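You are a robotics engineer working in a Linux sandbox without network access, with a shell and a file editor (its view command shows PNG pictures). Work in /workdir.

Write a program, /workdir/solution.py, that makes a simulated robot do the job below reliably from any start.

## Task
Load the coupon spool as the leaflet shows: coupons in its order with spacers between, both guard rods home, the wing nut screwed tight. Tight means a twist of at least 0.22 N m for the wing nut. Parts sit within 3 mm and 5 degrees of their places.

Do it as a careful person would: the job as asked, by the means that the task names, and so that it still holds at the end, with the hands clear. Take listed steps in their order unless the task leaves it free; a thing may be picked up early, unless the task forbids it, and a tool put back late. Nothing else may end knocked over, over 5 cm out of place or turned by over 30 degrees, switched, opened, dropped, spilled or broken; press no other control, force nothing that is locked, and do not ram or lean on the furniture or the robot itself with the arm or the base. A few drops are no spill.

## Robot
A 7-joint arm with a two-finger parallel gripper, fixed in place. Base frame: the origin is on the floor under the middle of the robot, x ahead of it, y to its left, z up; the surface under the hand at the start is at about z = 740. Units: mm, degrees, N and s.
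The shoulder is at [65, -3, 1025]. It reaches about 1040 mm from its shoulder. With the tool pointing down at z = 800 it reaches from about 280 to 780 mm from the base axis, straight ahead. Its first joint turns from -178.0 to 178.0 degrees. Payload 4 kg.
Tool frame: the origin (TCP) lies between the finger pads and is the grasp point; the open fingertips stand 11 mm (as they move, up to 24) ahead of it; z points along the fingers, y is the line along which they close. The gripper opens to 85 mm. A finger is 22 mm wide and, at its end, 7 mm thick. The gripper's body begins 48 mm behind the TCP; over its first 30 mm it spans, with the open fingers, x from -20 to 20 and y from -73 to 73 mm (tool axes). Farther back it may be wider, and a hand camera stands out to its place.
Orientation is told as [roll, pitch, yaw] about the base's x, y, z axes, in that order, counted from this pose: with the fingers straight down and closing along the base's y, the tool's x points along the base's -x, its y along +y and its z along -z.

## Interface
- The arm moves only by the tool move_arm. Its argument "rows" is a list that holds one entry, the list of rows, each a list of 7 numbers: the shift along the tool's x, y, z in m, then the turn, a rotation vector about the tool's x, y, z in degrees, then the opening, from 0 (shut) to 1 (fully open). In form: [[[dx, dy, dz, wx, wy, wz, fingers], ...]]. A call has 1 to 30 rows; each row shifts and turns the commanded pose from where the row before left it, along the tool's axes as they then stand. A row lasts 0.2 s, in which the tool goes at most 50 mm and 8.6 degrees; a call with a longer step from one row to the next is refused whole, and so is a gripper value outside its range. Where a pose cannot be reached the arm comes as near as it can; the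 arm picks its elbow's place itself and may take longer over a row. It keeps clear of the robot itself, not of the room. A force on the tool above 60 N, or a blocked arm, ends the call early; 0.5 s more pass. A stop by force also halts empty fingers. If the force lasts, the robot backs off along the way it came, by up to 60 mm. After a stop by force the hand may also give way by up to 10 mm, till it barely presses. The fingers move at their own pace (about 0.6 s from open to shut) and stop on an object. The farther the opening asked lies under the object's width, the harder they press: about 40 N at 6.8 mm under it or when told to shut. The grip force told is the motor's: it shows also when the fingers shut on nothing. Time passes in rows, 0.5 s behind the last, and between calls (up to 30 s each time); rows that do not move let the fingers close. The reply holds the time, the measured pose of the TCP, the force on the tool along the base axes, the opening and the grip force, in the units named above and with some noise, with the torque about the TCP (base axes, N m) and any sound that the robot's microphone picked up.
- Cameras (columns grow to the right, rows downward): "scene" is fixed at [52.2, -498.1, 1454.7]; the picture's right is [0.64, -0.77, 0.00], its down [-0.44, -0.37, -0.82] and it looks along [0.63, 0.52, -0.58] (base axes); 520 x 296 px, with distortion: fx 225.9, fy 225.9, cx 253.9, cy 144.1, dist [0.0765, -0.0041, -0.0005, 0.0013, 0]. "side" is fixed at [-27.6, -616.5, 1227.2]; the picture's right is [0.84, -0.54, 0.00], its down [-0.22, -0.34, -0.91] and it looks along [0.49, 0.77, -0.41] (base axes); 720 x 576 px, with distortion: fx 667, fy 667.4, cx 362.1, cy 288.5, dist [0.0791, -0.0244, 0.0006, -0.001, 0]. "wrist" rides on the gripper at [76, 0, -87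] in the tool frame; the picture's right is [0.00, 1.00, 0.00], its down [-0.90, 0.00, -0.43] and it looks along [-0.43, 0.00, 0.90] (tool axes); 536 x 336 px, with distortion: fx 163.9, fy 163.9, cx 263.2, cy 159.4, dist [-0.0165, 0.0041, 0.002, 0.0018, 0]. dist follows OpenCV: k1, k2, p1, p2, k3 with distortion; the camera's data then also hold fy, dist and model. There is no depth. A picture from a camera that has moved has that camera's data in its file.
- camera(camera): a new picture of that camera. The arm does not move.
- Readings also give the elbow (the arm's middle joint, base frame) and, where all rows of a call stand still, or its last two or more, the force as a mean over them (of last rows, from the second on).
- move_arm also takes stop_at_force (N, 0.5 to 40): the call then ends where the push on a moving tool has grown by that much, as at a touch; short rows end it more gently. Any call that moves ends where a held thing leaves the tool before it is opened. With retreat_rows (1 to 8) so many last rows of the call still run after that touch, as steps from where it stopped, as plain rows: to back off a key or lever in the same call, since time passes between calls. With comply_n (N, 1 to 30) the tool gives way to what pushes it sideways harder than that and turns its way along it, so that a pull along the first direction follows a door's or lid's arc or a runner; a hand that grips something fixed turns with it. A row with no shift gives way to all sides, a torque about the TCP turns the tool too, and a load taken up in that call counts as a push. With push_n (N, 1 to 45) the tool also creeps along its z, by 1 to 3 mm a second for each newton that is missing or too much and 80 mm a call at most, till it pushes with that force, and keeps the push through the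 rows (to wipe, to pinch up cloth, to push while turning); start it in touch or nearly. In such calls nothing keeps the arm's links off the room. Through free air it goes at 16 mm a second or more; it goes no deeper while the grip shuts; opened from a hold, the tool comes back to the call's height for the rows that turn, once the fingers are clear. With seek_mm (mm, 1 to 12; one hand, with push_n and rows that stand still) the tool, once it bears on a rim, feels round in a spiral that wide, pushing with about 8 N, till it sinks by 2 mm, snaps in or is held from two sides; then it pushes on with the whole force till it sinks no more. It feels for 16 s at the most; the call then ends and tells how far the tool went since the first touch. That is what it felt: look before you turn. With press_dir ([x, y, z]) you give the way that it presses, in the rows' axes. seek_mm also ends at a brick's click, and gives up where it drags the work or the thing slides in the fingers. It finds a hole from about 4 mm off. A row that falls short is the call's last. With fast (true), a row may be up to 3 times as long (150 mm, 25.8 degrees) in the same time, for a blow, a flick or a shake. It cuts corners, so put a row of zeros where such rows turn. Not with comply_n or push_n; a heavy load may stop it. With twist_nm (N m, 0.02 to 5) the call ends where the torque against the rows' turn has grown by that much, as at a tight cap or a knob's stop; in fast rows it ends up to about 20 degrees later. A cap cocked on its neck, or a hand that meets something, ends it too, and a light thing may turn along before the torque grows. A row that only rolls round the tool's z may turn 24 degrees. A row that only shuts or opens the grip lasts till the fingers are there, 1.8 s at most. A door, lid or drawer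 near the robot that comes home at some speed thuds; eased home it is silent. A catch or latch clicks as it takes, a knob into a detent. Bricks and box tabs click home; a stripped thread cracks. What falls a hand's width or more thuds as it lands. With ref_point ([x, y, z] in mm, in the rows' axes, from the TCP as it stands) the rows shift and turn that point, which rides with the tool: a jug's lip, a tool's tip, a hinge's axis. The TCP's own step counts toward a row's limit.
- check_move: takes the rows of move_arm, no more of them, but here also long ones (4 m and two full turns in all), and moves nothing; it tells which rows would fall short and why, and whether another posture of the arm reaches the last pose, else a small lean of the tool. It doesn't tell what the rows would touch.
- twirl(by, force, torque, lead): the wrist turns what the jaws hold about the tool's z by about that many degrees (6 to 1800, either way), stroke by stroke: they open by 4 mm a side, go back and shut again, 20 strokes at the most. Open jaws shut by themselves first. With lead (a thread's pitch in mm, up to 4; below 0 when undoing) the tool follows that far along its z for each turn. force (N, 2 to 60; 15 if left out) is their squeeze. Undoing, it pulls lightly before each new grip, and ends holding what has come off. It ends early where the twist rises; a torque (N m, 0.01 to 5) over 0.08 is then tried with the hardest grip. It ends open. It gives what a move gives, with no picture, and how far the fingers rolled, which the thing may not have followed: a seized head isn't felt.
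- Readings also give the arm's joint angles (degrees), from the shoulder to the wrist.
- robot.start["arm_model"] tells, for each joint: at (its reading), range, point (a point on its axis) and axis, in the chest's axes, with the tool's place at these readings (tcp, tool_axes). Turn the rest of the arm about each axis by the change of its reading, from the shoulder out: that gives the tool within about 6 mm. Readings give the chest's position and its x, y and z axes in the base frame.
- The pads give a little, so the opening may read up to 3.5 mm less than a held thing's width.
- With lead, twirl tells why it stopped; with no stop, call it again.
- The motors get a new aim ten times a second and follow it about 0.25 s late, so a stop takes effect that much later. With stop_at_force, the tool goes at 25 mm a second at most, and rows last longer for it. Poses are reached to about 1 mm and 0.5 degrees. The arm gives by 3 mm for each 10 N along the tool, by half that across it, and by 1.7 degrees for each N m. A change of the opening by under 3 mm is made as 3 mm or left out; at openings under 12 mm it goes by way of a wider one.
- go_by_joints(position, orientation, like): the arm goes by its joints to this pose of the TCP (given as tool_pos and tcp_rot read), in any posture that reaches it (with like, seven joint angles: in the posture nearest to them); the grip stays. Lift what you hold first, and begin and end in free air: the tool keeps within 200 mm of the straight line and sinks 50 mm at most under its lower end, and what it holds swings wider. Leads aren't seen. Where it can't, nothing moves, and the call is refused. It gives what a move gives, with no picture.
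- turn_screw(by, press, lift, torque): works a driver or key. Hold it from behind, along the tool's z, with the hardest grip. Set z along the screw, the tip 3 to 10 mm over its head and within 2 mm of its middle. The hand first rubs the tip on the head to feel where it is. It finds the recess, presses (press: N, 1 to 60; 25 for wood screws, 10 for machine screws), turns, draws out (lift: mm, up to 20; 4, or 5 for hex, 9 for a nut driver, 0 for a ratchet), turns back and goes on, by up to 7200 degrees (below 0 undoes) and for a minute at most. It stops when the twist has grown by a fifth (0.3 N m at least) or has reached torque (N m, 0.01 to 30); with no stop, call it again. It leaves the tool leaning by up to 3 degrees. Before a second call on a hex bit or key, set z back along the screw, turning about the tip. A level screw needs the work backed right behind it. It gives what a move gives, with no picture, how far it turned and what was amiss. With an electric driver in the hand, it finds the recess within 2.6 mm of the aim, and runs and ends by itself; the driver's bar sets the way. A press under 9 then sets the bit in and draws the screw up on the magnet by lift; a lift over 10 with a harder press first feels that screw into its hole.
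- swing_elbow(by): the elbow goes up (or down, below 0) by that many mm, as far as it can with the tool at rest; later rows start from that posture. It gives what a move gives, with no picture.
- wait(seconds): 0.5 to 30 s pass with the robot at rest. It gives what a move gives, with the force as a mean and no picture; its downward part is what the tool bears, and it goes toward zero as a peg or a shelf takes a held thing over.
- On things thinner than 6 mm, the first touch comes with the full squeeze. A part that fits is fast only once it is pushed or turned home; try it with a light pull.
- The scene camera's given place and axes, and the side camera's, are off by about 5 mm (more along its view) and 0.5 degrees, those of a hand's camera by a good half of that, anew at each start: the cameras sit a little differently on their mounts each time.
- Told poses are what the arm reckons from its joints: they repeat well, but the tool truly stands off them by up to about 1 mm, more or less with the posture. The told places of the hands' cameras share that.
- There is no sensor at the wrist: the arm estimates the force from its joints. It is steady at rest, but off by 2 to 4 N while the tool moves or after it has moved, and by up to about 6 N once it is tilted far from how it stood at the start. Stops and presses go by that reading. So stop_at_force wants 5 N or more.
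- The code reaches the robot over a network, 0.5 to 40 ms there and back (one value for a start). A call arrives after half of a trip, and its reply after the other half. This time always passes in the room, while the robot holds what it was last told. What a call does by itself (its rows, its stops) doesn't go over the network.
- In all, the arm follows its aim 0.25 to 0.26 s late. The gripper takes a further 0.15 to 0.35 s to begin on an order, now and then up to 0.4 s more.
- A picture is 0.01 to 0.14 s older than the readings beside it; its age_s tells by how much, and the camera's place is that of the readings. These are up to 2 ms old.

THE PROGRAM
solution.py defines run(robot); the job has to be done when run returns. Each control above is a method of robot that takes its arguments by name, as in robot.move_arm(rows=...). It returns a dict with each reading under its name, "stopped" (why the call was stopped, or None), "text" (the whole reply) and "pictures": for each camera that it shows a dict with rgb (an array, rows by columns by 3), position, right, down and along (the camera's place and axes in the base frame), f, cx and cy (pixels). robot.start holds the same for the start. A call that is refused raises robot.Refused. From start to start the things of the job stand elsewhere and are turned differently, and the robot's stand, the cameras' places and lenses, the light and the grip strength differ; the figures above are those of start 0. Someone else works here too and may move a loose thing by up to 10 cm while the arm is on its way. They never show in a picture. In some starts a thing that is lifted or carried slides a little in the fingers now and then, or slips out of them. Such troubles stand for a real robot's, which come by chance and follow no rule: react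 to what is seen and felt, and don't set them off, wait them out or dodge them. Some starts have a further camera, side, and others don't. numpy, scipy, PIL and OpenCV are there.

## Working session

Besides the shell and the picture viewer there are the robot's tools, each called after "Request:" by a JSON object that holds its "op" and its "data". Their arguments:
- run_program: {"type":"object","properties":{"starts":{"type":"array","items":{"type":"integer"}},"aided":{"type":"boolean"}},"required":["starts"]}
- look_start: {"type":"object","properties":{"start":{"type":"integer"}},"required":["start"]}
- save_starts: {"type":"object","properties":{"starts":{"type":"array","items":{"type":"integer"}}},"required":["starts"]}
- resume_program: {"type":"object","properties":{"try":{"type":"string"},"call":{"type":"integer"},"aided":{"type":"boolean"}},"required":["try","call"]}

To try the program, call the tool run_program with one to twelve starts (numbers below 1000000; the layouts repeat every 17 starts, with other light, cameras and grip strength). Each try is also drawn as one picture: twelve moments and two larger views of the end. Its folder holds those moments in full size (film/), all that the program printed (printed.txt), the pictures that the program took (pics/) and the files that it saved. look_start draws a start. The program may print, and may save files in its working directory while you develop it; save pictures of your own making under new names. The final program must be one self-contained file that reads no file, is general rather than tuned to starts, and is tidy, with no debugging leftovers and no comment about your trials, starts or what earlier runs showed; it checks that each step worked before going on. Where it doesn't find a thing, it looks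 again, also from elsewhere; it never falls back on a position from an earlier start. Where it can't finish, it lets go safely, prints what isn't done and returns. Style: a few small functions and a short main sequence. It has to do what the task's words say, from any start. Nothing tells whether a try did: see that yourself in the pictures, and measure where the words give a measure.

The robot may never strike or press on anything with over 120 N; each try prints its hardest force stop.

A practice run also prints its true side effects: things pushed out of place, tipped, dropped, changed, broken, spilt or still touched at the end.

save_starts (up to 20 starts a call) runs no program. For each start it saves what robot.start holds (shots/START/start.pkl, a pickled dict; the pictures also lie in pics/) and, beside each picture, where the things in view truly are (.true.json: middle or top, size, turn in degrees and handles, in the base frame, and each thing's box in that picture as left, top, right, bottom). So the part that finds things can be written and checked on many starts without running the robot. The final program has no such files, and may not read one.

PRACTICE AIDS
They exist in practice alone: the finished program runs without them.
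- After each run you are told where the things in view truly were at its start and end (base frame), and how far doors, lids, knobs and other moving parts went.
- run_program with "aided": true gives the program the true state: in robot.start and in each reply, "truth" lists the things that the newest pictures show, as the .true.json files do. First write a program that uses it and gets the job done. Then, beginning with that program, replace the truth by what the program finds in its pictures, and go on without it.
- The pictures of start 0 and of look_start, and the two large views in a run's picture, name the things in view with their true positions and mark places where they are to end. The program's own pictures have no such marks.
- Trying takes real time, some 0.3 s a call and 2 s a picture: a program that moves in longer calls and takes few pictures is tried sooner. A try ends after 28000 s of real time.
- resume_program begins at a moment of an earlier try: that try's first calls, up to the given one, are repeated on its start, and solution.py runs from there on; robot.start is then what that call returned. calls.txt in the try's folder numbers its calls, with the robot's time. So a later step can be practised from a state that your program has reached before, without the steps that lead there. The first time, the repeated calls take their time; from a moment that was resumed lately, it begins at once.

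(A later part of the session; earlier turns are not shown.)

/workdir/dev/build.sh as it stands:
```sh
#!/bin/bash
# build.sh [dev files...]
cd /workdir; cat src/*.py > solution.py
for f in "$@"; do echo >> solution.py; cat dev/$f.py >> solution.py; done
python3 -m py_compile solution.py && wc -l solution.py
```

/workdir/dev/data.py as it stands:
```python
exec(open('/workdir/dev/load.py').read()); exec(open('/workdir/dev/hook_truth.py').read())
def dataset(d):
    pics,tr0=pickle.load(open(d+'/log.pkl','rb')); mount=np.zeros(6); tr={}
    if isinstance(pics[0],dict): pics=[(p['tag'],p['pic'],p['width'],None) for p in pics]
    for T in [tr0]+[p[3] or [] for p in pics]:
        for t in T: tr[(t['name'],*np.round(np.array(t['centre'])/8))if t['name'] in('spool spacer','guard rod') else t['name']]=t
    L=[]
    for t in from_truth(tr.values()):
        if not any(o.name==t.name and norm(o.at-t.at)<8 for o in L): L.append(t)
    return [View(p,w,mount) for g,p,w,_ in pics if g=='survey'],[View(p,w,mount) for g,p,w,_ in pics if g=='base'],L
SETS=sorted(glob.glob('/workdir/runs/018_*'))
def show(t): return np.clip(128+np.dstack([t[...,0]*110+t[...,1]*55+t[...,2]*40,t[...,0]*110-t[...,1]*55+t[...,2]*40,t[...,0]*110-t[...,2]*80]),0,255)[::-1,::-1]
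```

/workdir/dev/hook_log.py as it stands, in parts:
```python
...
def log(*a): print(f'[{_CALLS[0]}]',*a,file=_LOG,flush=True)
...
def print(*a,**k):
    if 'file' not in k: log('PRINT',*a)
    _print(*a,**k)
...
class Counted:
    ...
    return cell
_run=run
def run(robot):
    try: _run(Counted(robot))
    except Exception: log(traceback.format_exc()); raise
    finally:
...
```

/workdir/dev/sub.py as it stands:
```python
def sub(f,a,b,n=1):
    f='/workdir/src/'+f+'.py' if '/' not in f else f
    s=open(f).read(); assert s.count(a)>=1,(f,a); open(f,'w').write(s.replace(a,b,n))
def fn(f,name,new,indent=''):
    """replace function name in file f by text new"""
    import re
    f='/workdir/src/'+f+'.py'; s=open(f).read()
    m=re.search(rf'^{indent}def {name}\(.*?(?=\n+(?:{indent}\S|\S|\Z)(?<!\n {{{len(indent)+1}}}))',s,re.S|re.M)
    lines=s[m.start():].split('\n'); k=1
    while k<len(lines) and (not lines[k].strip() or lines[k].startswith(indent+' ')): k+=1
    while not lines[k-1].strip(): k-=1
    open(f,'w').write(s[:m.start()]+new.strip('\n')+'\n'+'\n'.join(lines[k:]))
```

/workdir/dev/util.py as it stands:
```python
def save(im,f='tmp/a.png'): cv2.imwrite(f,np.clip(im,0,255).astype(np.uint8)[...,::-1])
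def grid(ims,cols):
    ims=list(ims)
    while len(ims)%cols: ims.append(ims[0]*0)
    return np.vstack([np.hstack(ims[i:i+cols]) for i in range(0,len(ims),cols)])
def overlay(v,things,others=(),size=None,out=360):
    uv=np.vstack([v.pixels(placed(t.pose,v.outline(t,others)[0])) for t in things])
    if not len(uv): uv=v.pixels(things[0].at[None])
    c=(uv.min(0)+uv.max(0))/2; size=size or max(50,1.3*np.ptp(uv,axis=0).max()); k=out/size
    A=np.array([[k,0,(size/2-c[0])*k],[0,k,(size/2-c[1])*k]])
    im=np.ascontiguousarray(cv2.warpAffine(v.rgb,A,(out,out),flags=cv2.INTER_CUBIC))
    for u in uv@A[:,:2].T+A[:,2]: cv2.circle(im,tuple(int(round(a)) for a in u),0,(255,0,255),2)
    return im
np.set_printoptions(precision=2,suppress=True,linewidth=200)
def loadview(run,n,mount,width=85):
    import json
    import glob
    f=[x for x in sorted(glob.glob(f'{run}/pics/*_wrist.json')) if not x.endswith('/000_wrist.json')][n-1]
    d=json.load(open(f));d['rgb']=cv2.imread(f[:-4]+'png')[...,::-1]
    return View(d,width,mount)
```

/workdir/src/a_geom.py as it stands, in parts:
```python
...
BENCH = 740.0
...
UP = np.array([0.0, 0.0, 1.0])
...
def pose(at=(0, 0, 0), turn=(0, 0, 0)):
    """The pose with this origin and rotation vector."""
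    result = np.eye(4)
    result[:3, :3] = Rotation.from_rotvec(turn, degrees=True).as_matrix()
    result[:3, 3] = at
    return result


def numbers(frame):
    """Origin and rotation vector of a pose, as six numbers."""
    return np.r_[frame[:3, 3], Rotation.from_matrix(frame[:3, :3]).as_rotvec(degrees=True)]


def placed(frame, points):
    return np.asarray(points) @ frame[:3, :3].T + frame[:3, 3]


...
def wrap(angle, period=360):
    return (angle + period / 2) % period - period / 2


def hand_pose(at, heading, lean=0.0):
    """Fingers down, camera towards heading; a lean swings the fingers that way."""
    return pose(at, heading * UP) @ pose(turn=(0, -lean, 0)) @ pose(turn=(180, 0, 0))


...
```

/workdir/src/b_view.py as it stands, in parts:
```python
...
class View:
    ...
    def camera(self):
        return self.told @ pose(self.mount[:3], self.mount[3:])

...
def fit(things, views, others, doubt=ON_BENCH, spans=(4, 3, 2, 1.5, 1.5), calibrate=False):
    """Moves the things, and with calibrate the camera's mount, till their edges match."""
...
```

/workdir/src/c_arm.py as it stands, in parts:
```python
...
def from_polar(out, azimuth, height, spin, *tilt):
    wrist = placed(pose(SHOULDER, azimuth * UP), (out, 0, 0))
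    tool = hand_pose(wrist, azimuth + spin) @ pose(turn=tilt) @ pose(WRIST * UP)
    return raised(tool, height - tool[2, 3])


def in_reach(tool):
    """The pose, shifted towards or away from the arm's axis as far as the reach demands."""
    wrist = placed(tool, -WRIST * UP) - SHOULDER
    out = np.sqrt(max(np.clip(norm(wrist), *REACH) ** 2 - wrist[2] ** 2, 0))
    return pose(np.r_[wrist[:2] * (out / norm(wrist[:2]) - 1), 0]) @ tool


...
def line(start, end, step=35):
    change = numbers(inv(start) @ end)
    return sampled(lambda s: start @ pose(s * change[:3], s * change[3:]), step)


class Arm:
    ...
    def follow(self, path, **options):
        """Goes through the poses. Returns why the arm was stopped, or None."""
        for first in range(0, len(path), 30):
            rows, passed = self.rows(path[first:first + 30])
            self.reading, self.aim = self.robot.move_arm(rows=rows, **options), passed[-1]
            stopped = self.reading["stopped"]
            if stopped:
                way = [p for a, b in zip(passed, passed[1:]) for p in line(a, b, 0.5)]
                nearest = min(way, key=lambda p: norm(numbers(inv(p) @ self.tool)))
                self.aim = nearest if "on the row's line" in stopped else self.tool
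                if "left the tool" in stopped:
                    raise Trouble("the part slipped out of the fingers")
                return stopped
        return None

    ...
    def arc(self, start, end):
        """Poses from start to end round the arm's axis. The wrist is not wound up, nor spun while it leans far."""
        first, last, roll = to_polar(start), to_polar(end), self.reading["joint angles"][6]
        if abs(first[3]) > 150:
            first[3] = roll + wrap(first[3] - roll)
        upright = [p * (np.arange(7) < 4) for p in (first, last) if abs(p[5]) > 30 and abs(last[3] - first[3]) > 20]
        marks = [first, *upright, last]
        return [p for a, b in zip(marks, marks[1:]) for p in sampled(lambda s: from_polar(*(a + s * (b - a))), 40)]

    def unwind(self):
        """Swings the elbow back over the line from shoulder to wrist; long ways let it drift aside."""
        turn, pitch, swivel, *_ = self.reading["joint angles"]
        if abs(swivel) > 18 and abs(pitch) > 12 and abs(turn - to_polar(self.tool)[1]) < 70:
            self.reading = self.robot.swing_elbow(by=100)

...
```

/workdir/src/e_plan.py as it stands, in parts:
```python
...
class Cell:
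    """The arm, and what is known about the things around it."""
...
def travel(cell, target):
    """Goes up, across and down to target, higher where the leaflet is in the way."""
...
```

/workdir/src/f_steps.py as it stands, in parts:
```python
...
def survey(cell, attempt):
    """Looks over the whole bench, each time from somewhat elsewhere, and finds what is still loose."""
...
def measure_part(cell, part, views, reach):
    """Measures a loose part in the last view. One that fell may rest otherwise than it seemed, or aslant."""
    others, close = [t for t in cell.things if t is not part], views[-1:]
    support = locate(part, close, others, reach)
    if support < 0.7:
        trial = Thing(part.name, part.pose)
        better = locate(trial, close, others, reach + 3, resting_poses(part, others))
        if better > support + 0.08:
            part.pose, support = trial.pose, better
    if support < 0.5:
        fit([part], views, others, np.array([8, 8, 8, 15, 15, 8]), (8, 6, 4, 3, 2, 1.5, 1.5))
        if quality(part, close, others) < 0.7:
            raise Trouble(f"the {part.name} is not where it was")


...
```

```bash
cd /workdir && cut -c1-400 runs/026_start0/printed.txt
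```

```text
home [500.2, 299.6, 999.8] [0.0, 0.1, -150.0] [52.0, 34.0, 34.0, 72.0, -19.0, 79.0, 10.0] aim [-0.1  0.4  0.2 -0.   0.1 -0. ] None
far [625.5, 375.0, 1000.5] [0.0, 0.2, -150.0] [34.0, 66.0, 28.0, 2.0, -28.0, 112.0, -3.0] aim [-320.2    5.6   -0.5   -0.     0.2   -0. ] None
time: 7.3
tool_pos: [625.5, 375.0, 1000.5]
tcp_rot: [0.0, 0.2, -150.0]
wrist_force: [-1.2, -0.3, -0.5]
wrist_torque: [0.17, -0.17, -0.05]
width: 85.2
grip_force: 0.0
joint angles: [34.1, 65.8, 28.2, 2.4, -27.7, 111.9, -2.8]
elbow: [382.0, 210.8, 1194.0]
out of reach, approached as far as the arm can: row 5 (row 5: joint 4 at its end (1 is at the shoulder); short by 20.0 mm and 0.0 degrees)
joints allow a turn about the tool's z of: [170.0, -170.0]
chest position: [-0.0, -0.1, 1024.8]
chest axes: [[1.0, 0.0, 0.0], [0.0, 1.0, 0.0], [0.0, 0.0, 1.0]]
zero [625.6, 374.9, 999.6] [0.0, 0.1, -150.0] [34.0, 66.0, 28.0, 2.0, -28.0, 112.0, -3.0] aim [-320.2    5.8    0.4   -0.     0.1   -0. ] None
back20 [607.8, 364.9, 1000.0] [0.0, 0.1, -150.0] [40.0, 56.0, 30.0, 27.0, -24.0, 100.0, 3.0] aim [-320.6    5.5    0.    -0.     0.1   -0. ] None
home [499.8, 300.1, 999.6] [0.0, 0.1, -150.0] [52.0, 34.0, 33.0, 72.0, -18.0, 79.0, 10.0] aim [-0.1 -0.2  0.4  0.   0.1  0. ] None
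wind [500.3, 300.3, 1000.1] [0.1, 0.1, -125.8] [48.0, 34.0, 26.0, 71.0, -14.0, 78.0, 31.0] aim [ 0.4  0.1 -0.1 -0.1  0.1 -0.2] None
wind [500.2, 300.3, 1000.3] [0.2, 0.0, -101.9] [46.0, 33.0, 21.0, 71.0, -12.0, 78.0, 53.0] aim [ 0.3  0.1 -0.3 -0.2  0.  -0.1] None
wind [500.6, 300.4, 1000.5] [0.2, 0.0, -78.1] [42.0, 33.0, 15.0, 71.0, -8.0, 77.0, 74.0] aim [ 0.3  0.7 -0.5 -0.2 -0.   0.1] None
wind [500.5, 299.9, 999.7] [0.3, 0.0, -54.0] [40.0, 32.0, 10.0, 71.0, -6.0, 77.0, 96.0] aim [-0.4  0.3  0.3 -0.3  0.   0. ] None
wind [500.3, 299.8, 999.8] [0.3, -0.1, -29.8] [36.0, 32.0, 4.0, 71.0, -2.0, 77.0, 118.0] aim [-0.4 -0.   0.2 -0.3 -0.1 -0.2] None
wind [500.5, 300.1, 999.8] [0.0, 0.0, -5.9] [33.0, 33.0, -2.0, 70.0, 1.0, 77.0, 139.0] aim [-0.5  0.1  0.2  0.   0.  -0.1] None
wind [500.7, 300.1, 1000.0] [0.0, -0.1, 18.0] [30.0, 33.0, -7.0, 70.0, 4.0, 77.0, 161.0] aim [-0.7 -0.1 -0.   0.  -0.1  0. ] None
wind [500.3, 300.4, 999.2] [0.0, -0.1, 42.0] [18.0, 36.0, -30.0, 70.0, 17.0, 79.0, 175.0] aim [-0.5  0.1  0.8  0.  -0.1  0. ] None
wind [500.4, 300.0, 999.6] [0.0, 0.2, 65.9] [3.0, 55.0, -82.0, 68.0, 55.0, 96.0, 175.0] aim [-0.2 -0.4  0.4 -0.   0.2  0.1] None
wind [498.6, 300.2, 998.4] [-0.1, -0.2, 77.0] [6.0, 72.0, -113.0, 70.0, 80.0, 117.0, 176.0] aim [-0.2  1.4  1.6  0.1 -0.2 13. ] None
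wind [498.1, 300.0, 998.8] [-0.1, -0.2, 77.0] [6.0, 72.0, -113.0, 70.0, 80.0, 117.0, 175.0] aim [-0.8  1.7  1.2  0.2 -0.2 37. ] None
wind [497.6, 299.8, 998.8] [-0.1, -0.2, 77.5] [6.0, 72.0, -113.0, 70.0, 80.0, 117.0, 176.0] aim [-1.6  1.8  1.2  0.2 -0.1 60.5] None
time: 27.4
tool_pos: [497.6, 299.8, 998.8]
tcp_rot: [-0.1, -0.2, 77.5]
wrist_force: [0.2, 0.7, -0.2]
wrist_torque: [0.04, 0.0, -0.21]
width: 85.2
grip_force: 0.1
joint angles: [5.6, 72.2, -113.2, 70.0, 79.9, 117.0, 175.8]
elbow: [457.9, 24.9, 1158.9]
out of reach, approached as far as the arm can: row 1 (row 1: joint 6, 7 at its end (1 is at the shoulder); short by 1.0 mm and 6.0 degrees)
joints allow a turn about the tool's z of: [360.0, 0.0]
chest position: [-0.0, -0.1, 1024.8]
chest axes: [[1.0, 0.0, 0.0], [0.0, 1.0, 0.0], [0.0, 0.0, 1.0]]
joints [499.8, 299.9, 1100.5] [-0.1, 0.0, 29.9] [8.0, 51.0, -87.0, 52.0, 56.0, 111.0, 144.0] aim [  -0.9   -2.3 -101.7    0.1    0.3   47.6] None
time: 29.7
tool_pos: [499.8, 299.9, 1100.5]
tcp_rot: [-0.1, 0.0, 29.9]
wrist_force: [-0.2, -1.0, -1.6]
wrist_torque: [0.29, -0.03, -0.1]
width: 85.2
grip_force: 0.0
joint angles: [7.9, 51.2, -87.3, 52.3, 56.4, 110.9, 144.3]
elbow: [382.1, 33.0, 1294.0]
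chest position: [-0.0, -0.1, 1024.8]
chest axes: [[1.0, 0.0, 0.0], [0.0, 1.0, 0.0], [0.0, 0.0, 1.0]]
zero [499.7, 299.8, 1100.2] [-0.1, 0.0, 30.0] [8.0, 51.0, -87.0, 52.0, 56.0, 111.0, 144.0] aim [ 0.1 -0.   0.3 -0.  -0.  -0.1] None
{'at': [59.05, 15.54, 1.14, 81.46, -0.38, 82.99, 122.1], 'range': [[-175.0, 175.0], [-126.0, 126.0], [-175.0, 175.0], [2.0, 145.0], [-175.0, 175.0], [-117.0, 117.0], [-175.0, 175.0]], 'point': [[60.0, 0.0, -128.4], [64.6, -2.8, 0.0], [99.1, 42.3, 202.7], [122.6, 94.0, 405.4], [227.1, 272.6, 379.9], [282.8, 361.8, 367.0], [282.5, 362.1, 199.6]], 'axis': [[0.0, 0.0, 1.0], [-0.8576, 0.5143, 0.0], [-0
```

```bash
cd /workdir && cat > /tmp/e.py <<'EOF'
exec(open('/workdir/dev/sub.py').read())
sub('c_arm','''        if abs(first[3]) > 150:
            first[3] = roll + wrap(first[3] - roll)
''','''        first[3] = roll + wrap(first[3] - roll)
''')
sub('c_arm','''            stopped = self.reading["stopped"]
''','''            stopped = self.reading["stopped"] or "out of reach" * ("out of reach" in self.reading["text"])
''')
sub('f_steps','''    if support < 0.5:
        fit([part]''','''    if support < 0.42:
        fit([part]''')
EOF
python3 /tmp/e.py; cat > dev/main5.py <<'EOF'
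def run(robot):
    robot=Counted(robot); cell=Cell(robot); arm=cell.arm
    def show(tag): print(tag,arm.reading['tool_pos'],arm.reading['tcp_rot'],np.round(arm.reading['joint angles']).tolist(),'aim',numbers(inv(arm.aim)@arm.tool).round(1),arm.reading['stopped'])
    for way in (1,-1):
      travel(cell,hand_pose((500,300,1000),30)); show('home')
      for k in range(12):
        r=arm.follow(line(arm.aim,arm.aim@pose(turn=-24*way*UP)))
      show('wind '+str(r))
      for out, azimuths in ((200, (95, 55, 15, -25)), (440, (-20, 5, 30, 55, 80))):
        for azimuth in azimuths:
            try: travel(cell,in_reach(from_polar(out, azimuth, BENCH + 320, 0, 0, 20, 0))); arm.unwind()
            except Trouble as e: print(e)
            show('survey')
EOF
dev/build.sh hook_log main5
```

```text
1300 solution.py
```

Request:
{"op": "run_program", "data": {"starts": [0], "aided": true}}

```text
start 0: the program ran to its end; ended at 105 s after 52 calls; force stops 0; side effects: none; picture: runs/027_start0/film.png
truly, at the start (base frame, mm): spool base middle [475.0, 111.0, 817.0], turned -95.0 degrees; copper disc coupon middle [442.0, 294.0, 764.0], turned 98.0 degrees; spool spacer middle [302.0, 62.0, 747.0], turned 104.0 degrees; scaled disc coupon middle [554.0, 397.0, 764.0], turned 98.0 degrees; spool spacer middle [364.0, 30.0, 747.0], turned 80.0 degrees; brass disc coupon middle [388.0, 373.0, 764.0], turned 98.0 degrees; spool spacer middle [283.0, -127.0, 747.0], turned 113.0 degrees; coated disc coupon middle [525.0, 305.0, 764.0], turned 98.0 degrees; spool spacer middle [288.0, -57.0, 747.0], turned 94.0 degrees; aluminium disc coupon middle [471.0, 385.0, 764.0], turned 98.0 degrees; spool spacer middle [424.0, -128.0, 747.0], turned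 -120.0 degrees; top bar middle [572.0, 23.0, 745.0], turned -94.0 degrees; guard rod middle [499.0, -121.0, 818.0], turned 80.0 degrees; guard rod middle [489.0, -180.0, 818.0], turned 80.0 degrees; wing nut middle [425.0, -26.0, 752.0], turned -6.0 degrees; coupon peg board middle [477.0, 342.0, 754.0], turned -82.0 degrees
truly, at the end (base frame, mm): spool base middle [475.0, 111.0, 817.0], turned -95.0 degrees; copper disc coupon middle [442.0, 294.0, 764.0], turned 98.0 degrees; spool spacer middle [302.0, 62.0, 747.0], turned 104.0 degrees; scaled disc coupon middle [554.0, 397.0, 764.0], turned 98.0 degrees; spool spacer middle [364.0, 30.0, 747.0], turned 80.0 degrees; brass disc coupon middle [388.0, 373.0, 764.0], turned 98.0 degrees; spool spacer middle [283.0, -127.0, 747.0], turned 113.0 degrees; coated disc coupon middle [525.0, 305.0, 764.0], turned 98.0 degrees; spool spacer middle [288.0, -57.0, 747.0], turned 94.0 degrees; aluminium disc coupon middle [471.0, 385.0, 764.0], turned 98.0 degrees; spool spacer middle [424.0, -128.0, 747.0], turned -120.0 degrees; top bar middle [572.0, 23.0, 745.0], turned -94.0 degrees; guard rod middle [499.0, -121.0, 818.0], turned 80.0 degrees; guard rod middle [489.0, -180.0, 818.0], turned 80.0 degrees; wing nut middle [425.0, -26.0, 752.0], turned -6.0 degrees
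urvey [355.5, 78.5, 1059.4] [-0.1, 20.2, -165.0] [-81.0, 30.0, -128.0, 118.0, 37.0, 67.0, -43.0] aim [-0.4  0.6  0.4  0.1  0.2 -0. ] None
survey [338.3, -130.0, 1059.0] [-0.1, 20.0, 155.2] [-108.0, 38.0, -128.0, 118.0, 45.0, 76.0, -55.0] aim [ 0.7  0.2  1.2  0.1 -0.  -0.2] None
survey [574.3, -186.3, 1059.3] [0.0, 20.2, 160.1] [-38.0, 21.0, -26.0, 84.0, 13.0, 57.0, -10.0] aim [ 0.6 -0.8  0.9 -0.   0.1 -0.1] None
survey [603.8, 48.3, 1060.0] [0.1, 20.0, -175.0] [-9.0, 20.0, -19.0, 84.0, 9.0, 57.0, -7.0] aim [-0.1 -0.7 -0.  -0.1  0.   0. ] None
survey [532.7, 273.2, 1060.1] [-0.1, 20.3, -150.1] [11.0, 21.0, -27.0, 84.0, 13.0, 57.0, -10.0] aim [-0.  -0.2 -0.1  0.   0.3  0.1] None
survey [372.3, 446.8, 1060.3] [-0.2, 20.0, -125.1] [40.0, 20.0, -22.0, 84.0, 10.0, 57.0, -8.0] aim [-0.6 -0.4 -0.5  0.2 -0.   0.1] None
survey [154.2, 536.6, 1060.4] [-0.1, 20.1, -100.0] [74.0, 19.0, -8.0, 85.0, 3.0, 57.0, -2.0] aim [-0.9 -0.4 -0.8  0.1  0.1  0. ] None
home [499.8, 300.0, 1000.0] [0.0, 0.2, -149.8] [40.0, 32.0, 10.0, 71.0, -5.0, 77.0, 0.0] aim [-0.2 -0.1  0.  -0.   0.2 -0.2] None
wind out of reach [498.4, 297.7, 999.4] [0.1, -0.3, -8.9] [68.0, 69.0, 114.0, 73.0, -75.0, 117.0, -176.0] aim [-0.  0.  0.  0.  0. -0.] None
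the arm was stopped: out of reach
survey [281.2, 299.3, 1022.3] [0.0, 7.4, 101.6] [107.0, 57.0, 113.0, 97.0, -45.0, 103.0, -75.0] aim [-0.  0.  0.  0.  0.  0.] None
the arm was stopped: out of reach
survey [250.2, 248.7, 1057.0] [-0.2, 19.5, -133.3] [107.0, 62.0, 148.0, 120.0, -52.0, 113.0, 80.0] aim [ 0.  0.  0.  0.  0. -0.] None
survey [356.6, 78.9, 1060.8] [0.3, 20.0, -164.7] [91.0, 46.0, 140.0, 120.0, -46.0, 90.0, 70.0] aim [ 1.   0.5 -0.4 -0.2 -0.  -0.2] None
survey [338.8, -129.4, 1061.4] [0.3, 20.2, 155.4] [63.0, 38.0, 139.0, 120.0, -41.0, 80.0, 59.0] aim [ 1.4 -0.5 -0.8 -0.2  0.1 -0.3] None
survey [574.4, -185.6, 1061.7] [0.2, 20.1, 160.3] [11.0, 22.0, 45.0, 86.0, -21.0, 60.0, 17.0] aim [ 1.2 -1.1 -1.2 -0.1  0.1 -0.3] None
survey [604.4, 48.5, 1060.8] [0.4, 20.0, -174.5] [29.0, 20.0, 34.0, 86.0, -15.0, 58.0, 13.0] aim [ 0.7 -0.8 -0.6 -0.2  0.  -0.4] None
survey [532.9, 273.4, 1060.6] [0.0, 19.8, -150.1] [48.0, 19.0, 25.0, 85.0, -11.0, 58.0, 9.0] aim [ 0.4 -0.3 -0.5 -0.  -0.2  0.1] None
survey [372.6, 447.6, 1059.7] [0.1, 19.9, -125.0] [66.0, 19.0, 16.0, 85.0, -7.0, 57.0, 6.0] aim [-0.2 -0.6  0.3 -0.1 -0.1 -0. ] None
survey [154.1, 537.3, 1060.2] [0.3, 19.8, -99.9] [85.0, 19.0, 7.0, 85.0, -3.0, 57.0, 2.0] aim [-0.4 -0.6 -0.3 -0.2 -0.1 -0.1] None
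```

```bash
cd /workdir
cat dev/test_find.py; dev/build.sh; time python3 dev/test_find.py 2>&1 | tail -30 | cut -c1-260
```

```text
import os; os.environ['OMP_NUM_THREADS']=os.environ['OPENBLAS_NUM_THREADS']='1'
exec(open('dev/data.py').read())
from multiprocessing import Pool
cv2.setNumThreads(1)
_bo=likely_spots;_lo=locate;_f=find_one;LOG=[];OUT=[]
def likely_spots(*a):
    for p,m in _bo(*a): LOG.append(f'{m*100:.0f}'); yield p,m
def locate(t,*a):
    q=_lo(t,*a); LOG.append(f'q{q*100:.0f}'); return q
def find_one(n,*a):
    LOG.clear(); t=_f(n,*a); c=[l for l in L if l.name==n]; e='?' if t else '-'
    if c and t:
        l=min(c,key=lambda l:norm(l.at-t.at)); e=f'{norm(l.at-t.at):.0f}'
        if not t.kind.round and n!='board': e+=f'/{wrap(bearing(l.pose[:3,0])-bearing(t.pose[:3,0]),180):.0f}'
        if l.upright!=t.upright: e+='!'
    if len(LOG)>2 or not t or (c and norm(l.at-t.at)>3) or n in('leaflet','nut','holder') or '!' in e: OUT.append(f'{n[:3]} {",".join(LOG)} e{e}')
    return t
def one(d):
    global L
    S,B,L=dataset(d); t0=time.time(); V=S+B
    F=find_things(S,colour_map(S),['base','board','leaflet','bar']); F=[t for t in F if t.name!='leaflet']
    fit(F,V,F,spans=(6,4,3,2,1.5,1.5,1.5),calibrate=True); OUT.clear(); t1=time.time()
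    F=find_things(S,colour_map(S),['base','board','holder','leaflet','bar']+list(LEAFLET_ORDER)+['spacer']*5+['rod']*2+['nut'])
    return d[-2:]+' '+' | '.join(OUT)+f' {t1-t0:.0f}+{time.time()-t1:.0f}s '
with Pool(2) as p:
    for r in p.map(one,SETS+sorted(glob.glob('runs/006_*'))): print(r)
1209 solution.py
24 hol 61,q85 e2/0 | lea 50,q90 e? | nut 82,q78 e2/0 | sca 75,q62,46,q29,41,q30 e3 5+8s 
25 boa 83,q60,50,q50,48,q48 e2 | hol 64,q65 e1/0 | lea 43,q75 e? | nut 69,q62,69,q78 e1/1 6+9s 
26 hol 64,q87 e1/1 | lea 39,q89 e3/0 | nut 74,q87 e1/-0 5+8s 
27 hol 65,q64,54,q33,53,q16 e1/0 | lea 41,q62,39,q46,38,q40 e2/0 | nut 84,q70 e1/3 5+9s 
28 hol 83,q80 e0/-0 | lea 36,q58,35,q36,34,q46 e3/1 | nut 84,q79 e0/1 6+9s 
29 hol 68,q81 e0/0 | lea 40,q90 e4/0 | nut 86,q70 e0/0 | sca 76,q63,46,q30,39,q24 e1 6+8s 
30 hol 58,q76 e2/1 | lea 44,q62,43,q38,41,q35 e4/0 | nut 73,q78 e2/0 | sca 59,q65,41,q71 e2 6+8s 
31 hol 63,q82 e1/0 | lea 43,q69 e? | nut 75,q49,65,q87 e1/0 5+8s 
32 hol 62,q76 e1/-0 | lea 35,q74 e3/-0 | nut 77,q88 e2/-2 | rod q89 e3 5+8s 
33 hol 69,q79 e0/0 | lea 42,q84 e3/-0 | nut 80,q79 e0/1 5+8s 
34 hol 89,q80 e1/1 | lea 49,q54,46,q46,45,q40 e3/1 | nut 76,q77 e1/2 5+8s 
18 hol 60,q85 e? | lea 47,q77 e? | nut 76,q89 e0/-0 5+8s 
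19 hol 89,q73 e2/0 | lea 46,q82 e? | nut 71,q76 e2/2 6+7s 
20 hol 72,q75 e1/-0 | lea 48,q77 e? | nut 86,q76 e1/-1 | sca 93,q58,40,q31,39,q39 e0 5+7s 
21 boa 89,q64,54,q39,53,q35 e1 | hol 64,q77 e? | lea 50,q92 e? | nut 92,q70 e1/-1 6+8s 
22 hol 56,q86 e? | lea 43,q94 e? | nut 86,q75 e0/0 | sca 79,q61,54,q37,30,q37 e1 6+7s 
23 hol 67,q64,59,q43,54,q26 e? | lea 50,q49,47,q50,46,q53 e22/-0 | nut 83,q72 e1/-0 5+8s 
real	2m1.875s
user	3m44.338s
sys	0m4.350s
```

```bash
cd /workdir && python3 - <<'EOF'
s=open('dev/hook_log.py').read()
s=s.replace('''_run=run
def run(robot):
    try: _run(Counted(robot))
''','''def verdict(robot):
    T=robot.camera(camera='wrist').get('truth')
    if not T: return
    B=[t for t in T if t['name']=='spool base']
    if not B: return log('VERDICT no base')
    b=B[0]; F=inv(pose((*b['centre'][:2],0),b['yaw']*UP)); on=[]
    for t in T:
        p=placed(F,t['centre'])
        if t is not b and norm(p[:2])<75 and p[2]>760: on.append((p[2],t['name'].split()[0][:3] if 'coupon' in t['name'] else t['name'].split()[-1][:3],p,t))
    out=[]
    for z,n,p,t in sorted(on,key=lambda o:(o[1]=='rod',o[0])):
        off=norm(p[:2]-(np.sign(p[0])*60*(n=='rod'),0))
        out.append(f'{n}{z:.0f}'+(f'/{off:.1f}' if off>1.7 or n=='rod' else '')+(f't{t["tilt"]}' if t['tilt']>1 else '')+(f'y{wrap(t["yaw"]-b["yaw"],180):.0f}' if n=='bar' else ''))
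    log('VERDICT',' '.join(out),'base',b['centre'],b['yaw'])
_run=run
def run(robot):
    try: robot=Counted(robot); _run(robot); verdict(robot)
''')
open('dev/hook_log.py','w').write(s)
EOF
cat > dev/sum.sh <<'EOF'
#!/bin/bash
for r in "$@"; do echo "== $r $(grep -c . $r/calls.txt) calls; lastT $(grep 'wait T' $r/log.txt | tail -1 | sed 's/.*T \[//; s/\].*//' | awk '{print $3}') adv $(grep -c '> advance_bar' $r/log.txt)"; grep -E 'PRINT|VERDICT|Traceback|Error|TEXT|MISSING' $r/log.txt | sed 's/found .* MISSING/MISSING/' | cut -c1-220; done
EOF
chmod +x dev/sum.sh; dev/build.sh hook_log
```

```text
1300 solution.py
```

Request:
{"op": "run_program", "data": {"starts": [51,52,53,54,55,56,57,58], "aided": true}}

```text
start 51: the program ran to its end; ended at 679 s after 422 calls; force stops 0; side effects: none; picture: runs/028_start51/film.png
truly, at the start (base frame, mm): spool base middle [475.0, 111.0, 817.0], turned -95.0 degrees; copper disc coupon middle [442.0, 293.0, 764.0], turned 98.0 degrees; spool spacer middle [302.0, 61.0, 747.0], turned 104.0 degrees; scaled disc coupon middle [554.0, 396.0, 764.0], turned 98.0 degrees; spool spacer middle [364.0, 30.0, 747.0], turned 80.0 degrees; brass disc coupon middle [388.0, 373.0, 764.0], turned 98.0 degrees; spool spacer middle [283.0, -127.0, 747.0], turned 113.0 degrees; coated disc coupon middle [525.0, 305.0, 764.0], turned 98.0 degrees; spool spacer middle [288.0, -57.0, 747.0], turned 94.0 degrees; aluminium disc coupon middle [471.0, 384.0, 764.0], turned 98.0 degrees; spool spacer middle [424.0, -128.0, 747.0], turned -120.0 degrees; top bar middle [572.0, 22.0, 745.0], turned -94.0 degrees; guard rod middle [499.0, -121.0, 818.0], turned 80.0 degrees; guard rod middle [489.0, -180.0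, 818.0], turned 80.0 degrees; wing nut middle [425.0, -26.0, 752.0], turned -6.0 degrees; rod holder middle [493.0, -149.0, 760.0], turned -100.0 degrees
truly, at the end (base frame, mm): spool base middle [475.0, 111.0, 817.0], turned -95.0 degrees; copper disc coupon middle [476.0, 111.0, 773.0], turned 72.0 degrees; spool spacer middle [475.0, 111.0, 802.0], turned 100.0 degrees; scaled disc coupon middle [475.0, 111.0, 792.0], turned 70.0 degrees; spool spacer middle [476.0, 111.0, 840.0], turned 99.0 degrees; brass disc coupon middle [475.0, 110.0, 811.0], turned 72.0 degrees; spool spacer middle [476.0, 111.0, 821.0], turned 161.0 degrees; coated disc coupon middle [476.0, 111.0, 830.0], turned 76.0 degrees; spool spacer middle [475.0, 111.0, 783.0], turned 121.0 degrees; aluminium disc coupon middle [475.0, 110.0, 849.0], turned 64.0 degrees; spool spacer middle [475.0, 111.0, 859.0], turned 55.0 degrees; top bar middle [475.0, 110.0, 871.0], turned -94.0 degrees; guard rod middle [470.0, 51.0, 819.0], turned 96.0 degrees; guard rod middle [535.0, 127.0, 746.0], turned 164.0 degrees; wing nut middle [425.0, -26.0, 752.0], turned -6.0 degrees; coupon peg board middle [477.0, 342.0, 754.0], turned -82.0 degrees
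Trouble with the rod: the part slipped out of the fingers
Trouble with the rod: there is no way to grip the rod
Trouble with the rod: there is no way to grip the rod
Trouble with the rod: there is no way to grip the rod
Trouble with the rod: there is no way to grip the rod
Trouble with the rod: there is no way to grip the rod
Not done: rod, nut, tightening; the rod could not be done.

start 52: the program ran to its end; ended at 885 s after 660 calls; force stops 0; side effects: none; picture: runs/028_start52/film.png
truly, at the start (base frame, mm): spool base middle [468.0, 369.0, 817.0], turned 54.0 degrees; copper disc coupon middle [305.0, 532.0, 764.0], turned 104.0 degrees; spool spacer middle [487.0, 127.0, 747.0], turned 100.0 degrees; scaled disc coupon middle [406.0, 647.0, 764.0], turned 104.0 degrees; spool spacer middle [614.0, 225.0, 747.0], turned 105.0 degrees; brass disc coupon middle [243.0, 605.0, 764.0], turned 104.0 degrees; spool spacer middle [701.0, 122.0, 747.0], turned 148.0 degrees; coated disc coupon middle [387.0, 553.0, 764.0], turned 104.0 degrees; spool spacer middle [649.0, 277.0, 747.0], turned 143.0 degrees; aluminium disc coupon middle [325.0, 626.0, 764.0], turned 104.0 degrees; spool spacer middle [560.0, 279.0, 747.0], turned 159.0 degrees; top bar middle [381.0, 254.0, 745.0], turned 135.0 degrees; guard rod middle [754.0, 272.0, 818.0], turned 108.0 degrees; guard rod middle [772.0, 215.0, 818.0], turned 108.0 degrees; wing nut middle [576.0, 357.0, 752.0], turned 26.0 degrees
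truly, at the end (base frame, mm): spool base middle [467.0, 370.0, 817.0], turned 50.0 degrees; copper disc coupon middle [467.0, 370.0, 773.0], turned 78.0 degrees; spool spacer middle [467.0, 370.0, 783.0], turned 132.0 degrees; scaled disc coupon middle [467.0, 369.0, 792.0], turned 80.0 degrees; spool spacer middle [467.0, 369.0, 820.0], turned 123.0 degrees; brass disc coupon middle [467.0, 370.0, 811.0], turned 64.0 degrees; spool spacer middle [467.0, 369.0, 858.0], turned 166.0 degrees; coated disc coupon middle [467.0, 370.0, 830.0], turned 75.0 degrees; spool spacer middle [467.0, 370.0, 839.0], turned 146.0 degrees; aluminium disc coupon middle [467.0, 369.0, 849.0], turned 76.0 degrees; spool spacer middle [467.0, 369.0, 801.0], turned 151.0 degrees; top bar middle [467.0, 370.0, 870.0], turned -130.0 degrees; guard rod middle [506.0, 416.0, 819.0], turned 124.0 degrees; guard rod middle [428.0, 324.0, 819.0], turned 125.0 degrees; wing nut middle [467.0, 370.0, 887.0], turned -100.0 degrees; coupon peg board middle [335.0, 585.0, 754.0], turned -76.0 degrees
Trouble with the nut: the part slipped out of the fingers
The spool is loaded and its nut is tight.

start 53: the program ran to its end; ended at 957 s after 690 calls; force stops 0; side effects: none; picture: runs/028_start53/film.png
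truly, at the start (base frame, mm): spool base middle [634.0, 19.0, 817.0], turned 166.0 degrees; copper disc coupon middle [565.0, 293.0, 764.0], turned 82.0 degrees; spool spacer middle [445.0, -60.0, 747.0], turned -13.0 degrees; scaled disc coupon middle [701.0, 362.0, 764.0], turned 82.0 degrees; spool spacer middle [493.0, -71.0, 747.0], turned 102.0 degrees; brass disc coupon middle [534.0, 384.0, 764.0], turned 82.0 degrees; spool spacer middle [590.0, -254.0, 747.0], turned 104.0 degrees; coated disc coupon middle [648.0, 282.0, 764.0], turned 82.0 degrees; spool spacer middle [536.0, -113.0, 747.0], turned 85.0 degrees; aluminium disc coupon middle [617.0, 373.0, 764.0], turned 82.0 degrees; spool spacer middle [606.0, -168.0, 747.0], turned 115.0 degrees; top bar middle [444.0, 79.0, 745.0], turned 99.0 degrees; guard rod middle [710.0, -198.0, 818.0], turned 90.0 degrees; guard rod middle [710.0, -258.0, 818.0], turned 90.0 degrees; wing nut middle [646.0, -107.0, 752.0], turned 7.0 degrees
truly, at the end (base frame, mm): spool base middle [633.0, 19.0, 817.0], turned 166.0 degrees; copper disc coupon middle [634.0, 19.0, 773.0], turned 68.0 degrees; spool spacer middle [633.0, 19.0, 783.0], turned -3.0 degrees; scaled disc coupon middle [633.0, 19.0, 792.0], turned 62.0 degrees; spool spacer middle [634.0, 19.0, 801.0], turned 112.0 degrees; brass disc coupon middle [633.0, 19.0, 811.0], turned 31.0 degrees; spool spacer middle [633.0, 18.0, 858.0], turned 161.0 degrees; coated disc coupon middle [633.0, 20.0, 830.0], turned -61.0 degrees; spool spacer middle [633.0, 19.0, 820.0], turned 96.0 degrees; aluminium disc coupon middle [633.0, 19.0, 849.0], turned 82.0 degrees; spool spacer middle [634.0, 19.0, 839.0], turned -171.0 degrees; top bar middle [633.0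, 19.0, 870.0], turned -14.0 degrees; guard rod middle [691.0, 4.0, 819.0], turned 125.0 degrees; guard rod middle [581.0, 32.0, 830.0], turned 64.0 degrees; wing nut middle [633.0, 19.0, 887.0], turned -105.0 degrees; leaflet middle [896.0, 74.0, 873.0], turned -89.0 degrees
Trouble with the coated: the part slipped out of the fingers
Trouble with the rod: the part slipped out of the fingers
Trouble with the nut: the nut is not seen on the post
The spool is loaded and its nut is tight.

start 54: the program ran to its end; ended at 1222 s after 852 calls; force stops 0; side effects: none; picture: runs/028_start54/film.png
truly, at the start (base frame, mm): spool base middle [406.0, 428.0, 817.0], turned -136.0 degrees; copper disc coupon middle [149.0, 476.0, 764.0], turned 150.0 degrees; spool spacer middle [313.0, 133.0, 747.0], turned -68.0 degrees; scaled disc coupon middle [137.0, 628.0, 764.0], turned 150.0 degrees; spool spacer middle [397.0, 264.0, 747.0], turned 147.0 degrees; brass disc coupon middle [53.0, 483.0, 764.0], turned 150.0 degrees; spool spacer middle [518.0, 192.0, 747.0], turned -50.0 degrees; coated disc coupon middle [191.0, 549.0, 764.0], turned 150.0 degrees; spool spacer middle [444.0, 241.0, 747.0], turned 119.0 degrees; aluminium disc coupon middle [95.0, 555.0, 764.0], turned 150.0 degrees; spool spacer middle [406.0, 133.0, 747.0], turned -157.0 degrees; top bar middle [277.0, 301.0, 745.0], turned 93.0 degrees; guard rod middle [597.0, 279.0, 818.0], turned 163.0 degrees; guard rod middle [654.0, 262.0, 818.0], turned 163.0 degrees; wing nut middle [492.0, 361.0, 752.0], turned 25.0 degrees; rod holder middle [624.0, 269.0, 760.0], turned -17.0 degrees
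truly, at the end (base frame, mm): spool base middle [406.0, 429.0, 817.0], turned -148.0 degrees; copper disc coupon middle [405.0, 429.0, 773.0], turned 105.0 degrees; spool spacer middle [406.0, 430.0, 783.0], turned -59.0 degrees; scaled disc coupon middle [406.0, 429.0, 792.0], turned -17.0 degrees; spool spacer middle [406.0, 429.0, 820.0], turned 160.0 degrees; brass disc coupon middle [406.0, 429.0, 811.0], turned 90.0 degrees; spool spacer middle [406.0, 429.0, 858.0], turned -34.0 degrees; coated disc coupon middle [406.0, 429.0, 830.0], turned 104.0 degrees; spool spacer middle [406.0, 429.0, 839.0], turned 116.0 degrees; aluminium disc coupon middle [406.0, 430.0, 849.0], turned 89.0 degrees; spool spacer middle [405.0, 429.0, 801.0], turned -146.0 degrees; top bar middle [406.0, 429.0, 870.0], turned 32.0 degrees; guard rod middle [456.0, 461.0, 819.0], turned 166.0 degrees; guard rod middle [356.0, 397.0, 819.0], turned -177.0 degrees; wing nut middle [406.0, 429.0, 887.0], turned 107.0 degrees; leaflet middle [536.0, 638.0, 873.0], turned -39.0 degrees
Trouble with the scaled: the part slipped out of the fingers
Trouble with the scaled: the part slipped out of the fingers
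Trouble with the rod: the part slipped out of the fingers
Trouble with the nut: the part slipped out of the fingers
Trouble with the nut: the part slipped out of the fingers
Trouble with the nut: the part slipped out of the fingers
The spool is loaded and its nut is tight.

start 55: the program ran to its end; ended at 812 s after 632 calls; force stops 0; side effects: none; picture: runs/028_start55/film.png
truly, at the start (base frame, mm): spool base middle [561.0, 392.0, 817.0], turned -123.0 degrees; copper disc coupon middle [288.0, 478.0, 764.0], turned 120.0 degrees; spool spacer middle [438.0, 220.0, 747.0], turned -108.0 degrees; scaled disc coupon middle [353.0, 617.0, 764.0], turned 120.0 degrees; spool spacer middle [493.0, 144.0, 747.0], turned 111.0 degrees; brass disc coupon middle [208.0, 531.0, 764.0], turned 120.0 degrees; spool spacer middle [553.0, 111.0, 747.0], turned 102.0 degrees; coated disc coupon middle [360.0, 521.0, 764.0], turned 120.0 degrees; spool spacer middle [546.0, 166.0, 747.0], turned 141.0 degrees; aluminium disc coupon middle [281.0, 574.0, 764.0], turned 120.0 degrees; spool spacer middle [574.0, 222.0, 747.0], turned 155.0 degrees; top bar middle [410.0, 417.0, 745.0], turned 41.0 degrees; guard rod middle [695.0, 209.0, 818.0], turned 116.0 degrees; guard rod middle [721.0, 155.0, 818.0], turned 116.0 degrees; wing nut middle [668.0, 348.0, 752.0], turned 9.0 degrees; coupon peg board middle [302.0, 537.0, 754.0], turned -60.0 degrees
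truly, at the end (base frame, mm): spool base middle [562.0, 392.0, 817.0], turned -128.0 degrees; copper disc coupon middle [562.0, 393.0, 773.0], turned 96.0 degrees; spool spacer middle [562.0, 391.0, 783.0], turned -107.0 degrees; scaled disc coupon middle [563.0, 392.0, 792.0], turned 96.0 degrees; spool spacer middle [561.0, 391.0, 802.0], turned 126.0 degrees; brass disc coupon middle [562.0, 392.0, 811.0], turned 79.0 degrees; spool spacer middle [562.0, 392.0, 820.0], turned 95.0 degrees; coated disc coupon middle [562.0, 392.0, 830.0], turned 95.0 degrees; spool spacer middle [562.0, 392.0, 839.0], turned 158.0 degrees; aluminium disc coupon middle [562.0, 392.0, 849.0], turned 79.0 degrees; spool spacer middle [562.0, 392.0, 858.0], turned 159.0 degrees; top bar middle [562.0, 392.0, 870.0], turned 52.0 degrees; guard rod middle [525.0, 344.0, 819.0], turned 129.0 degrees; guard rod middle [599.0, 439.0, 819.0], turned 143.0 degrees; wing nut middle [562.0, 392.0, 887.0], turned -101.0 degrees; leaflet middle [693.0, 653.0, 873.0], turned -45.0 degrees
The spool is loaded and its nut is tight.

start 56: the program ran to its end; ended at 853 s after 627 calls; force stops 0; side effects: none; picture: runs/028_start56/film.png
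truly, at the start (base frame, mm): spool base middle [502.0, 430.0, 817.0], turned -55.0 degrees; copper disc coupon middle [228.0, 476.0, 764.0], turned 141.0 degrees; spool spacer middle [451.0, 272.0, 747.0], turned 122.0 degrees; scaled disc coupon middle [241.0, 628.0, 764.0], turned 141.0 degrees; spool spacer middle [659.0, 198.0, 747.0], turned -173.0 degrees; brass disc coupon middle [135.0, 498.0, 764.0], turned 141.0 degrees; spool spacer middle [533.0, 138.0, 747.0], turned 124.0 degrees; coated disc coupon middle [281.0, 542.0, 764.0], turned 141.0 degrees; spool spacer middle [483.0, 317.0, 747.0], turned 98.0 degrees; aluminium disc coupon middle [188.0, 563.0, 764.0], turned 141.0 degrees; spool spacer middle [508.0, 241.0, 747.0], turned 147.0 degrees; top bar middle [307.0, 319.0, 745.0], turned 121.0 degrees; guard rod middle [655.0, 390.0, 818.0], turned 154.0 degrees; guard rod middle [709.0, 365.0, 818.0], turned 154.0 degrees; wing nut middle [568.0, 268.0, 752.0], turned 30.0 degrees; coupon peg board middle [221.0, 536.0, 754.0], turned -39.0 degrees
truly, at the end (base frame, mm): spool base middle [503.0, 430.0, 817.0], turned -58.0 degrees; copper disc coupon middle [502.0, 430.0, 773.0], turned 103.0 degrees; spool spacer middle [502.0, 430.0, 783.0], turned 132.0 degrees; scaled disc coupon middle [503.0, 430.0, 792.0], turned 131.0 degrees; spool spacer middle [503.0, 430.0, 858.0], turned -142.0 degrees; brass disc coupon middle [502.0, 430.0, 811.0], turned 105.0 degrees; spool spacer middle [503.0, 431.0, 801.0], turned 156.0 degrees; coated disc coupon middle [503.0, 431.0, 830.0], turned 104.0 degrees; spool spacer middle [503.0, 430.0, 839.0], turned 110.0 degrees; aluminium disc coupon middle [503.0, 430.0, 849.0], turned 108.0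 degrees; spool spacer middle [503.0, 430.0, 820.0], turned 164.0 degrees; top bar middle [503.0, 430.0, 870.0], turned 122.0 degrees; guard rod middle [534.0, 380.0, 819.0], turned 136.0 degrees; guard rod middle [471.0, 481.0, 819.0], turned 160.0 degrees; wing nut middle [503.0, 430.0, 887.0], turned -88.0 degrees; rod holder middle [680.0, 377.0, 760.0], turned -26.0 degrees
Trouble with the scaled: the part slipped out of the fingers
The spool is loaded and its nut is tight.

start 57: the program ran to its end; ended at 973 s after 727 calls; force stops 0; side effects: none; picture: runs/028_start57/film.png
truly, at the start (base frame, mm): spool base middle [452.0, 173.0, 817.0], turned -173.0 degrees; copper disc coupon middle [470.0, 338.0, 764.0], turned 91.0 degrees; spool spacer middle [301.0, -50.0, 747.0], turned 93.0 degrees; scaled disc coupon middle [594.0, 427.0, 764.0], turned 91.0 degrees; spool spacer middle [271.0, -118.0, 747.0], turned 173.0 degrees; brass disc coupon middle [426.0, 423.0, 764.0], turned 91.0 degrees; spool spacer middle [319.0, -101.0, 747.0], turned 64.0 degrees; coated disc coupon middle [554.0, 340.0, 764.0], turned 91.0 degrees; spool spacer middle [422.0, -59.0, 747.0], turned 73.0 degrees; aluminium disc coupon middle [510.0, 425.0, 764.0], turned 91.0 degrees; spool spacer middle [375.0, -87.0, 747.0], turned 147.0 degrees; top bar middle [398.0, 20.0, 745.0], turned 176.0 degrees; guard rod middle [479.0, -140.0, 818.0], turned 69.0 degrees; guard rod middle [458.0, -196.0, 818.0], turned 69.0 degrees; wing nut middle [558.0, -5.0, 752.0], turned -5.0 degrees; coupon peg board middle [511.0, 382.0, 754.0], turned -89.0 degrees
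truly, at the end (base frame, mm): spool base middle [452.0, 173.0, 817.0], turned -173.0 degrees; copper disc coupon middle [452.0, 173.0, 773.0], turned 67.0 degrees; spool spacer middle [452.0, 173.0, 802.0], turned 141.0 degrees; scaled disc coupon middle [452.0, 173.0, 792.0], turned 71.0 degrees; spool spacer middle [452.0, 173.0, 783.0], turned -157.0 degrees; brass disc coupon middle [452.0, 172.0, 811.0], turned 67.0 degrees; spool spacer middle [452.0, 172.0, 821.0], turned 101.0 degrees; coated disc coupon middle [452.0, 173.0, 830.0], turned 81.0 degrees; spool spacer middle [452.0, 173.0, 858.0], turned 110.0 degrees; aluminium disc coupon middle [452.0, 173.0, 849.0], turned 65.0 degrees; spool spacer middle [452.0, 173.0, 839.0], turned 168.0 degrees; top bar middle [452.0, 174.0, 870.0], turned -172.0 degrees; guard rod middle [511.0, 181.0, 820.0], turned 126.0 degrees; guard rod middle [392.0, 165.0, 820.0], turned 99.0 degrees; wing nut middle [452.0, 173.0, 887.0], turned -51.0 degrees; coupon peg board middle [511.0, 382.0, 754.0], turned -89.0 degrees
Trouble with the nut: the nut is not seen on the post
Trouble with the nut: the nut is not seen on the post
Trouble with the nut: the nut is not seen on the post
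Trouble with the nut: the nut is not seen on the post
Trouble with the nut: the nut is not seen on the post
Trouble with the nut: the nut is not seen on the post
Not done: tightening; the nut could not be done.

start 58: the program ran to its end; ended at 968 s after 711 calls; force stops 0; side effects: none; picture: runs/028_start58/film.png
truly, at the start (base frame, mm): spool base middle [405.0, 550.0, 817.0], turned 60.0 degrees; copper disc coupon middle [278.0, 611.0, 764.0], turned 149.0 degrees; spool spacer middle [354.0, 325.0, 747.0], turned -152.0 degrees; scaled disc coupon middle [270.0, 763.0, 764.0], turned 149.0 degrees; spool spacer middle [529.0, 271.0, 747.0], turned 135.0 degrees; brass disc coupon middle [183.0, 620.0, 764.0], turned 149.0 degrees; spool spacer middle [407.0, 190.0, 747.0], turned 116.0 degrees; coated disc coupon middle [322.0, 682.0, 764.0], turned 149.0 degrees; spool spacer middle [334.0, 282.0, 747.0], turned 152.0 degrees; aluminium disc coupon middle [227.0, 691.0, 764.0], turned 149.0 degrees; spool spacer middle [419.0, 323.0, 747.0], turned 136.0 degrees; top bar middle [275.0, 413.0, 745.0], turned 6.0 degrees; guard rod middle [585.0, 394.0, 818.0], turned 125.0 degrees; guard rod middle [619.0, 345.0, 818.0], turned 125.0 degrees; wing nut middle [495.0, 400.0, 752.0], turned 15.0 degrees; rod holder middle [600.0, 369.0, 760.0], turned -55.0 degrees
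truly, at the end (base frame, mm): spool base middle [404.0, 550.0, 817.0], turned 51.0 degrees; copper disc coupon middle [404.0, 550.0, 773.0], turned 126.0 degrees; spool spacer middle [404.0, 550.0, 820.0], turned -149.0 degrees; scaled disc coupon middle [405.0, 550.0, 792.0], turned 121.0 degrees; spool spacer middle [404.0, 550.0, 858.0], turned 168.0 degrees; brass disc coupon middle [404.0, 550.0, 811.0], turned 121.0 degrees; spool spacer middle [404.0, 550.0, 802.0], turned 145.0 degrees; coated disc coupon middle [403.0, 550.0, 830.0], turned 137.0 degrees; spool spacer middle [405.0, 550.0, 783.0], turned 156.0 degrees; aluminium disc coupon middle [404.0, 551.0, 849.0], turned 121.0 degrees; spool spacer middle [404.0, 550.0, 839.0], turned 139.0 degrees; top bar middle [404.0, 550.0, 870.0], turned 51.0 degrees; guard rod middle [366.0, 504.0, 819.0], turned 146.0 degrees; guard rod middle [442.0, 597.0, 819.0], turned 142.0 degrees; wing nut middle [404.0, 550.0, 887.0], turned -69.0 degrees; coupon peg board middle [263.0, 669.0, 754.0], turned -31.0 degrees
Trouble with the nut: the nut is not seen on the post
Trouble with the nut: the nut is not seen on the post
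Trouble with the nut: the nut is not seen on the post
Trouble with the nut: the nut is not seen on the post
Trouble with the nut: the nut is not seen on the post
The spool is loaded and its nut is tight.
```

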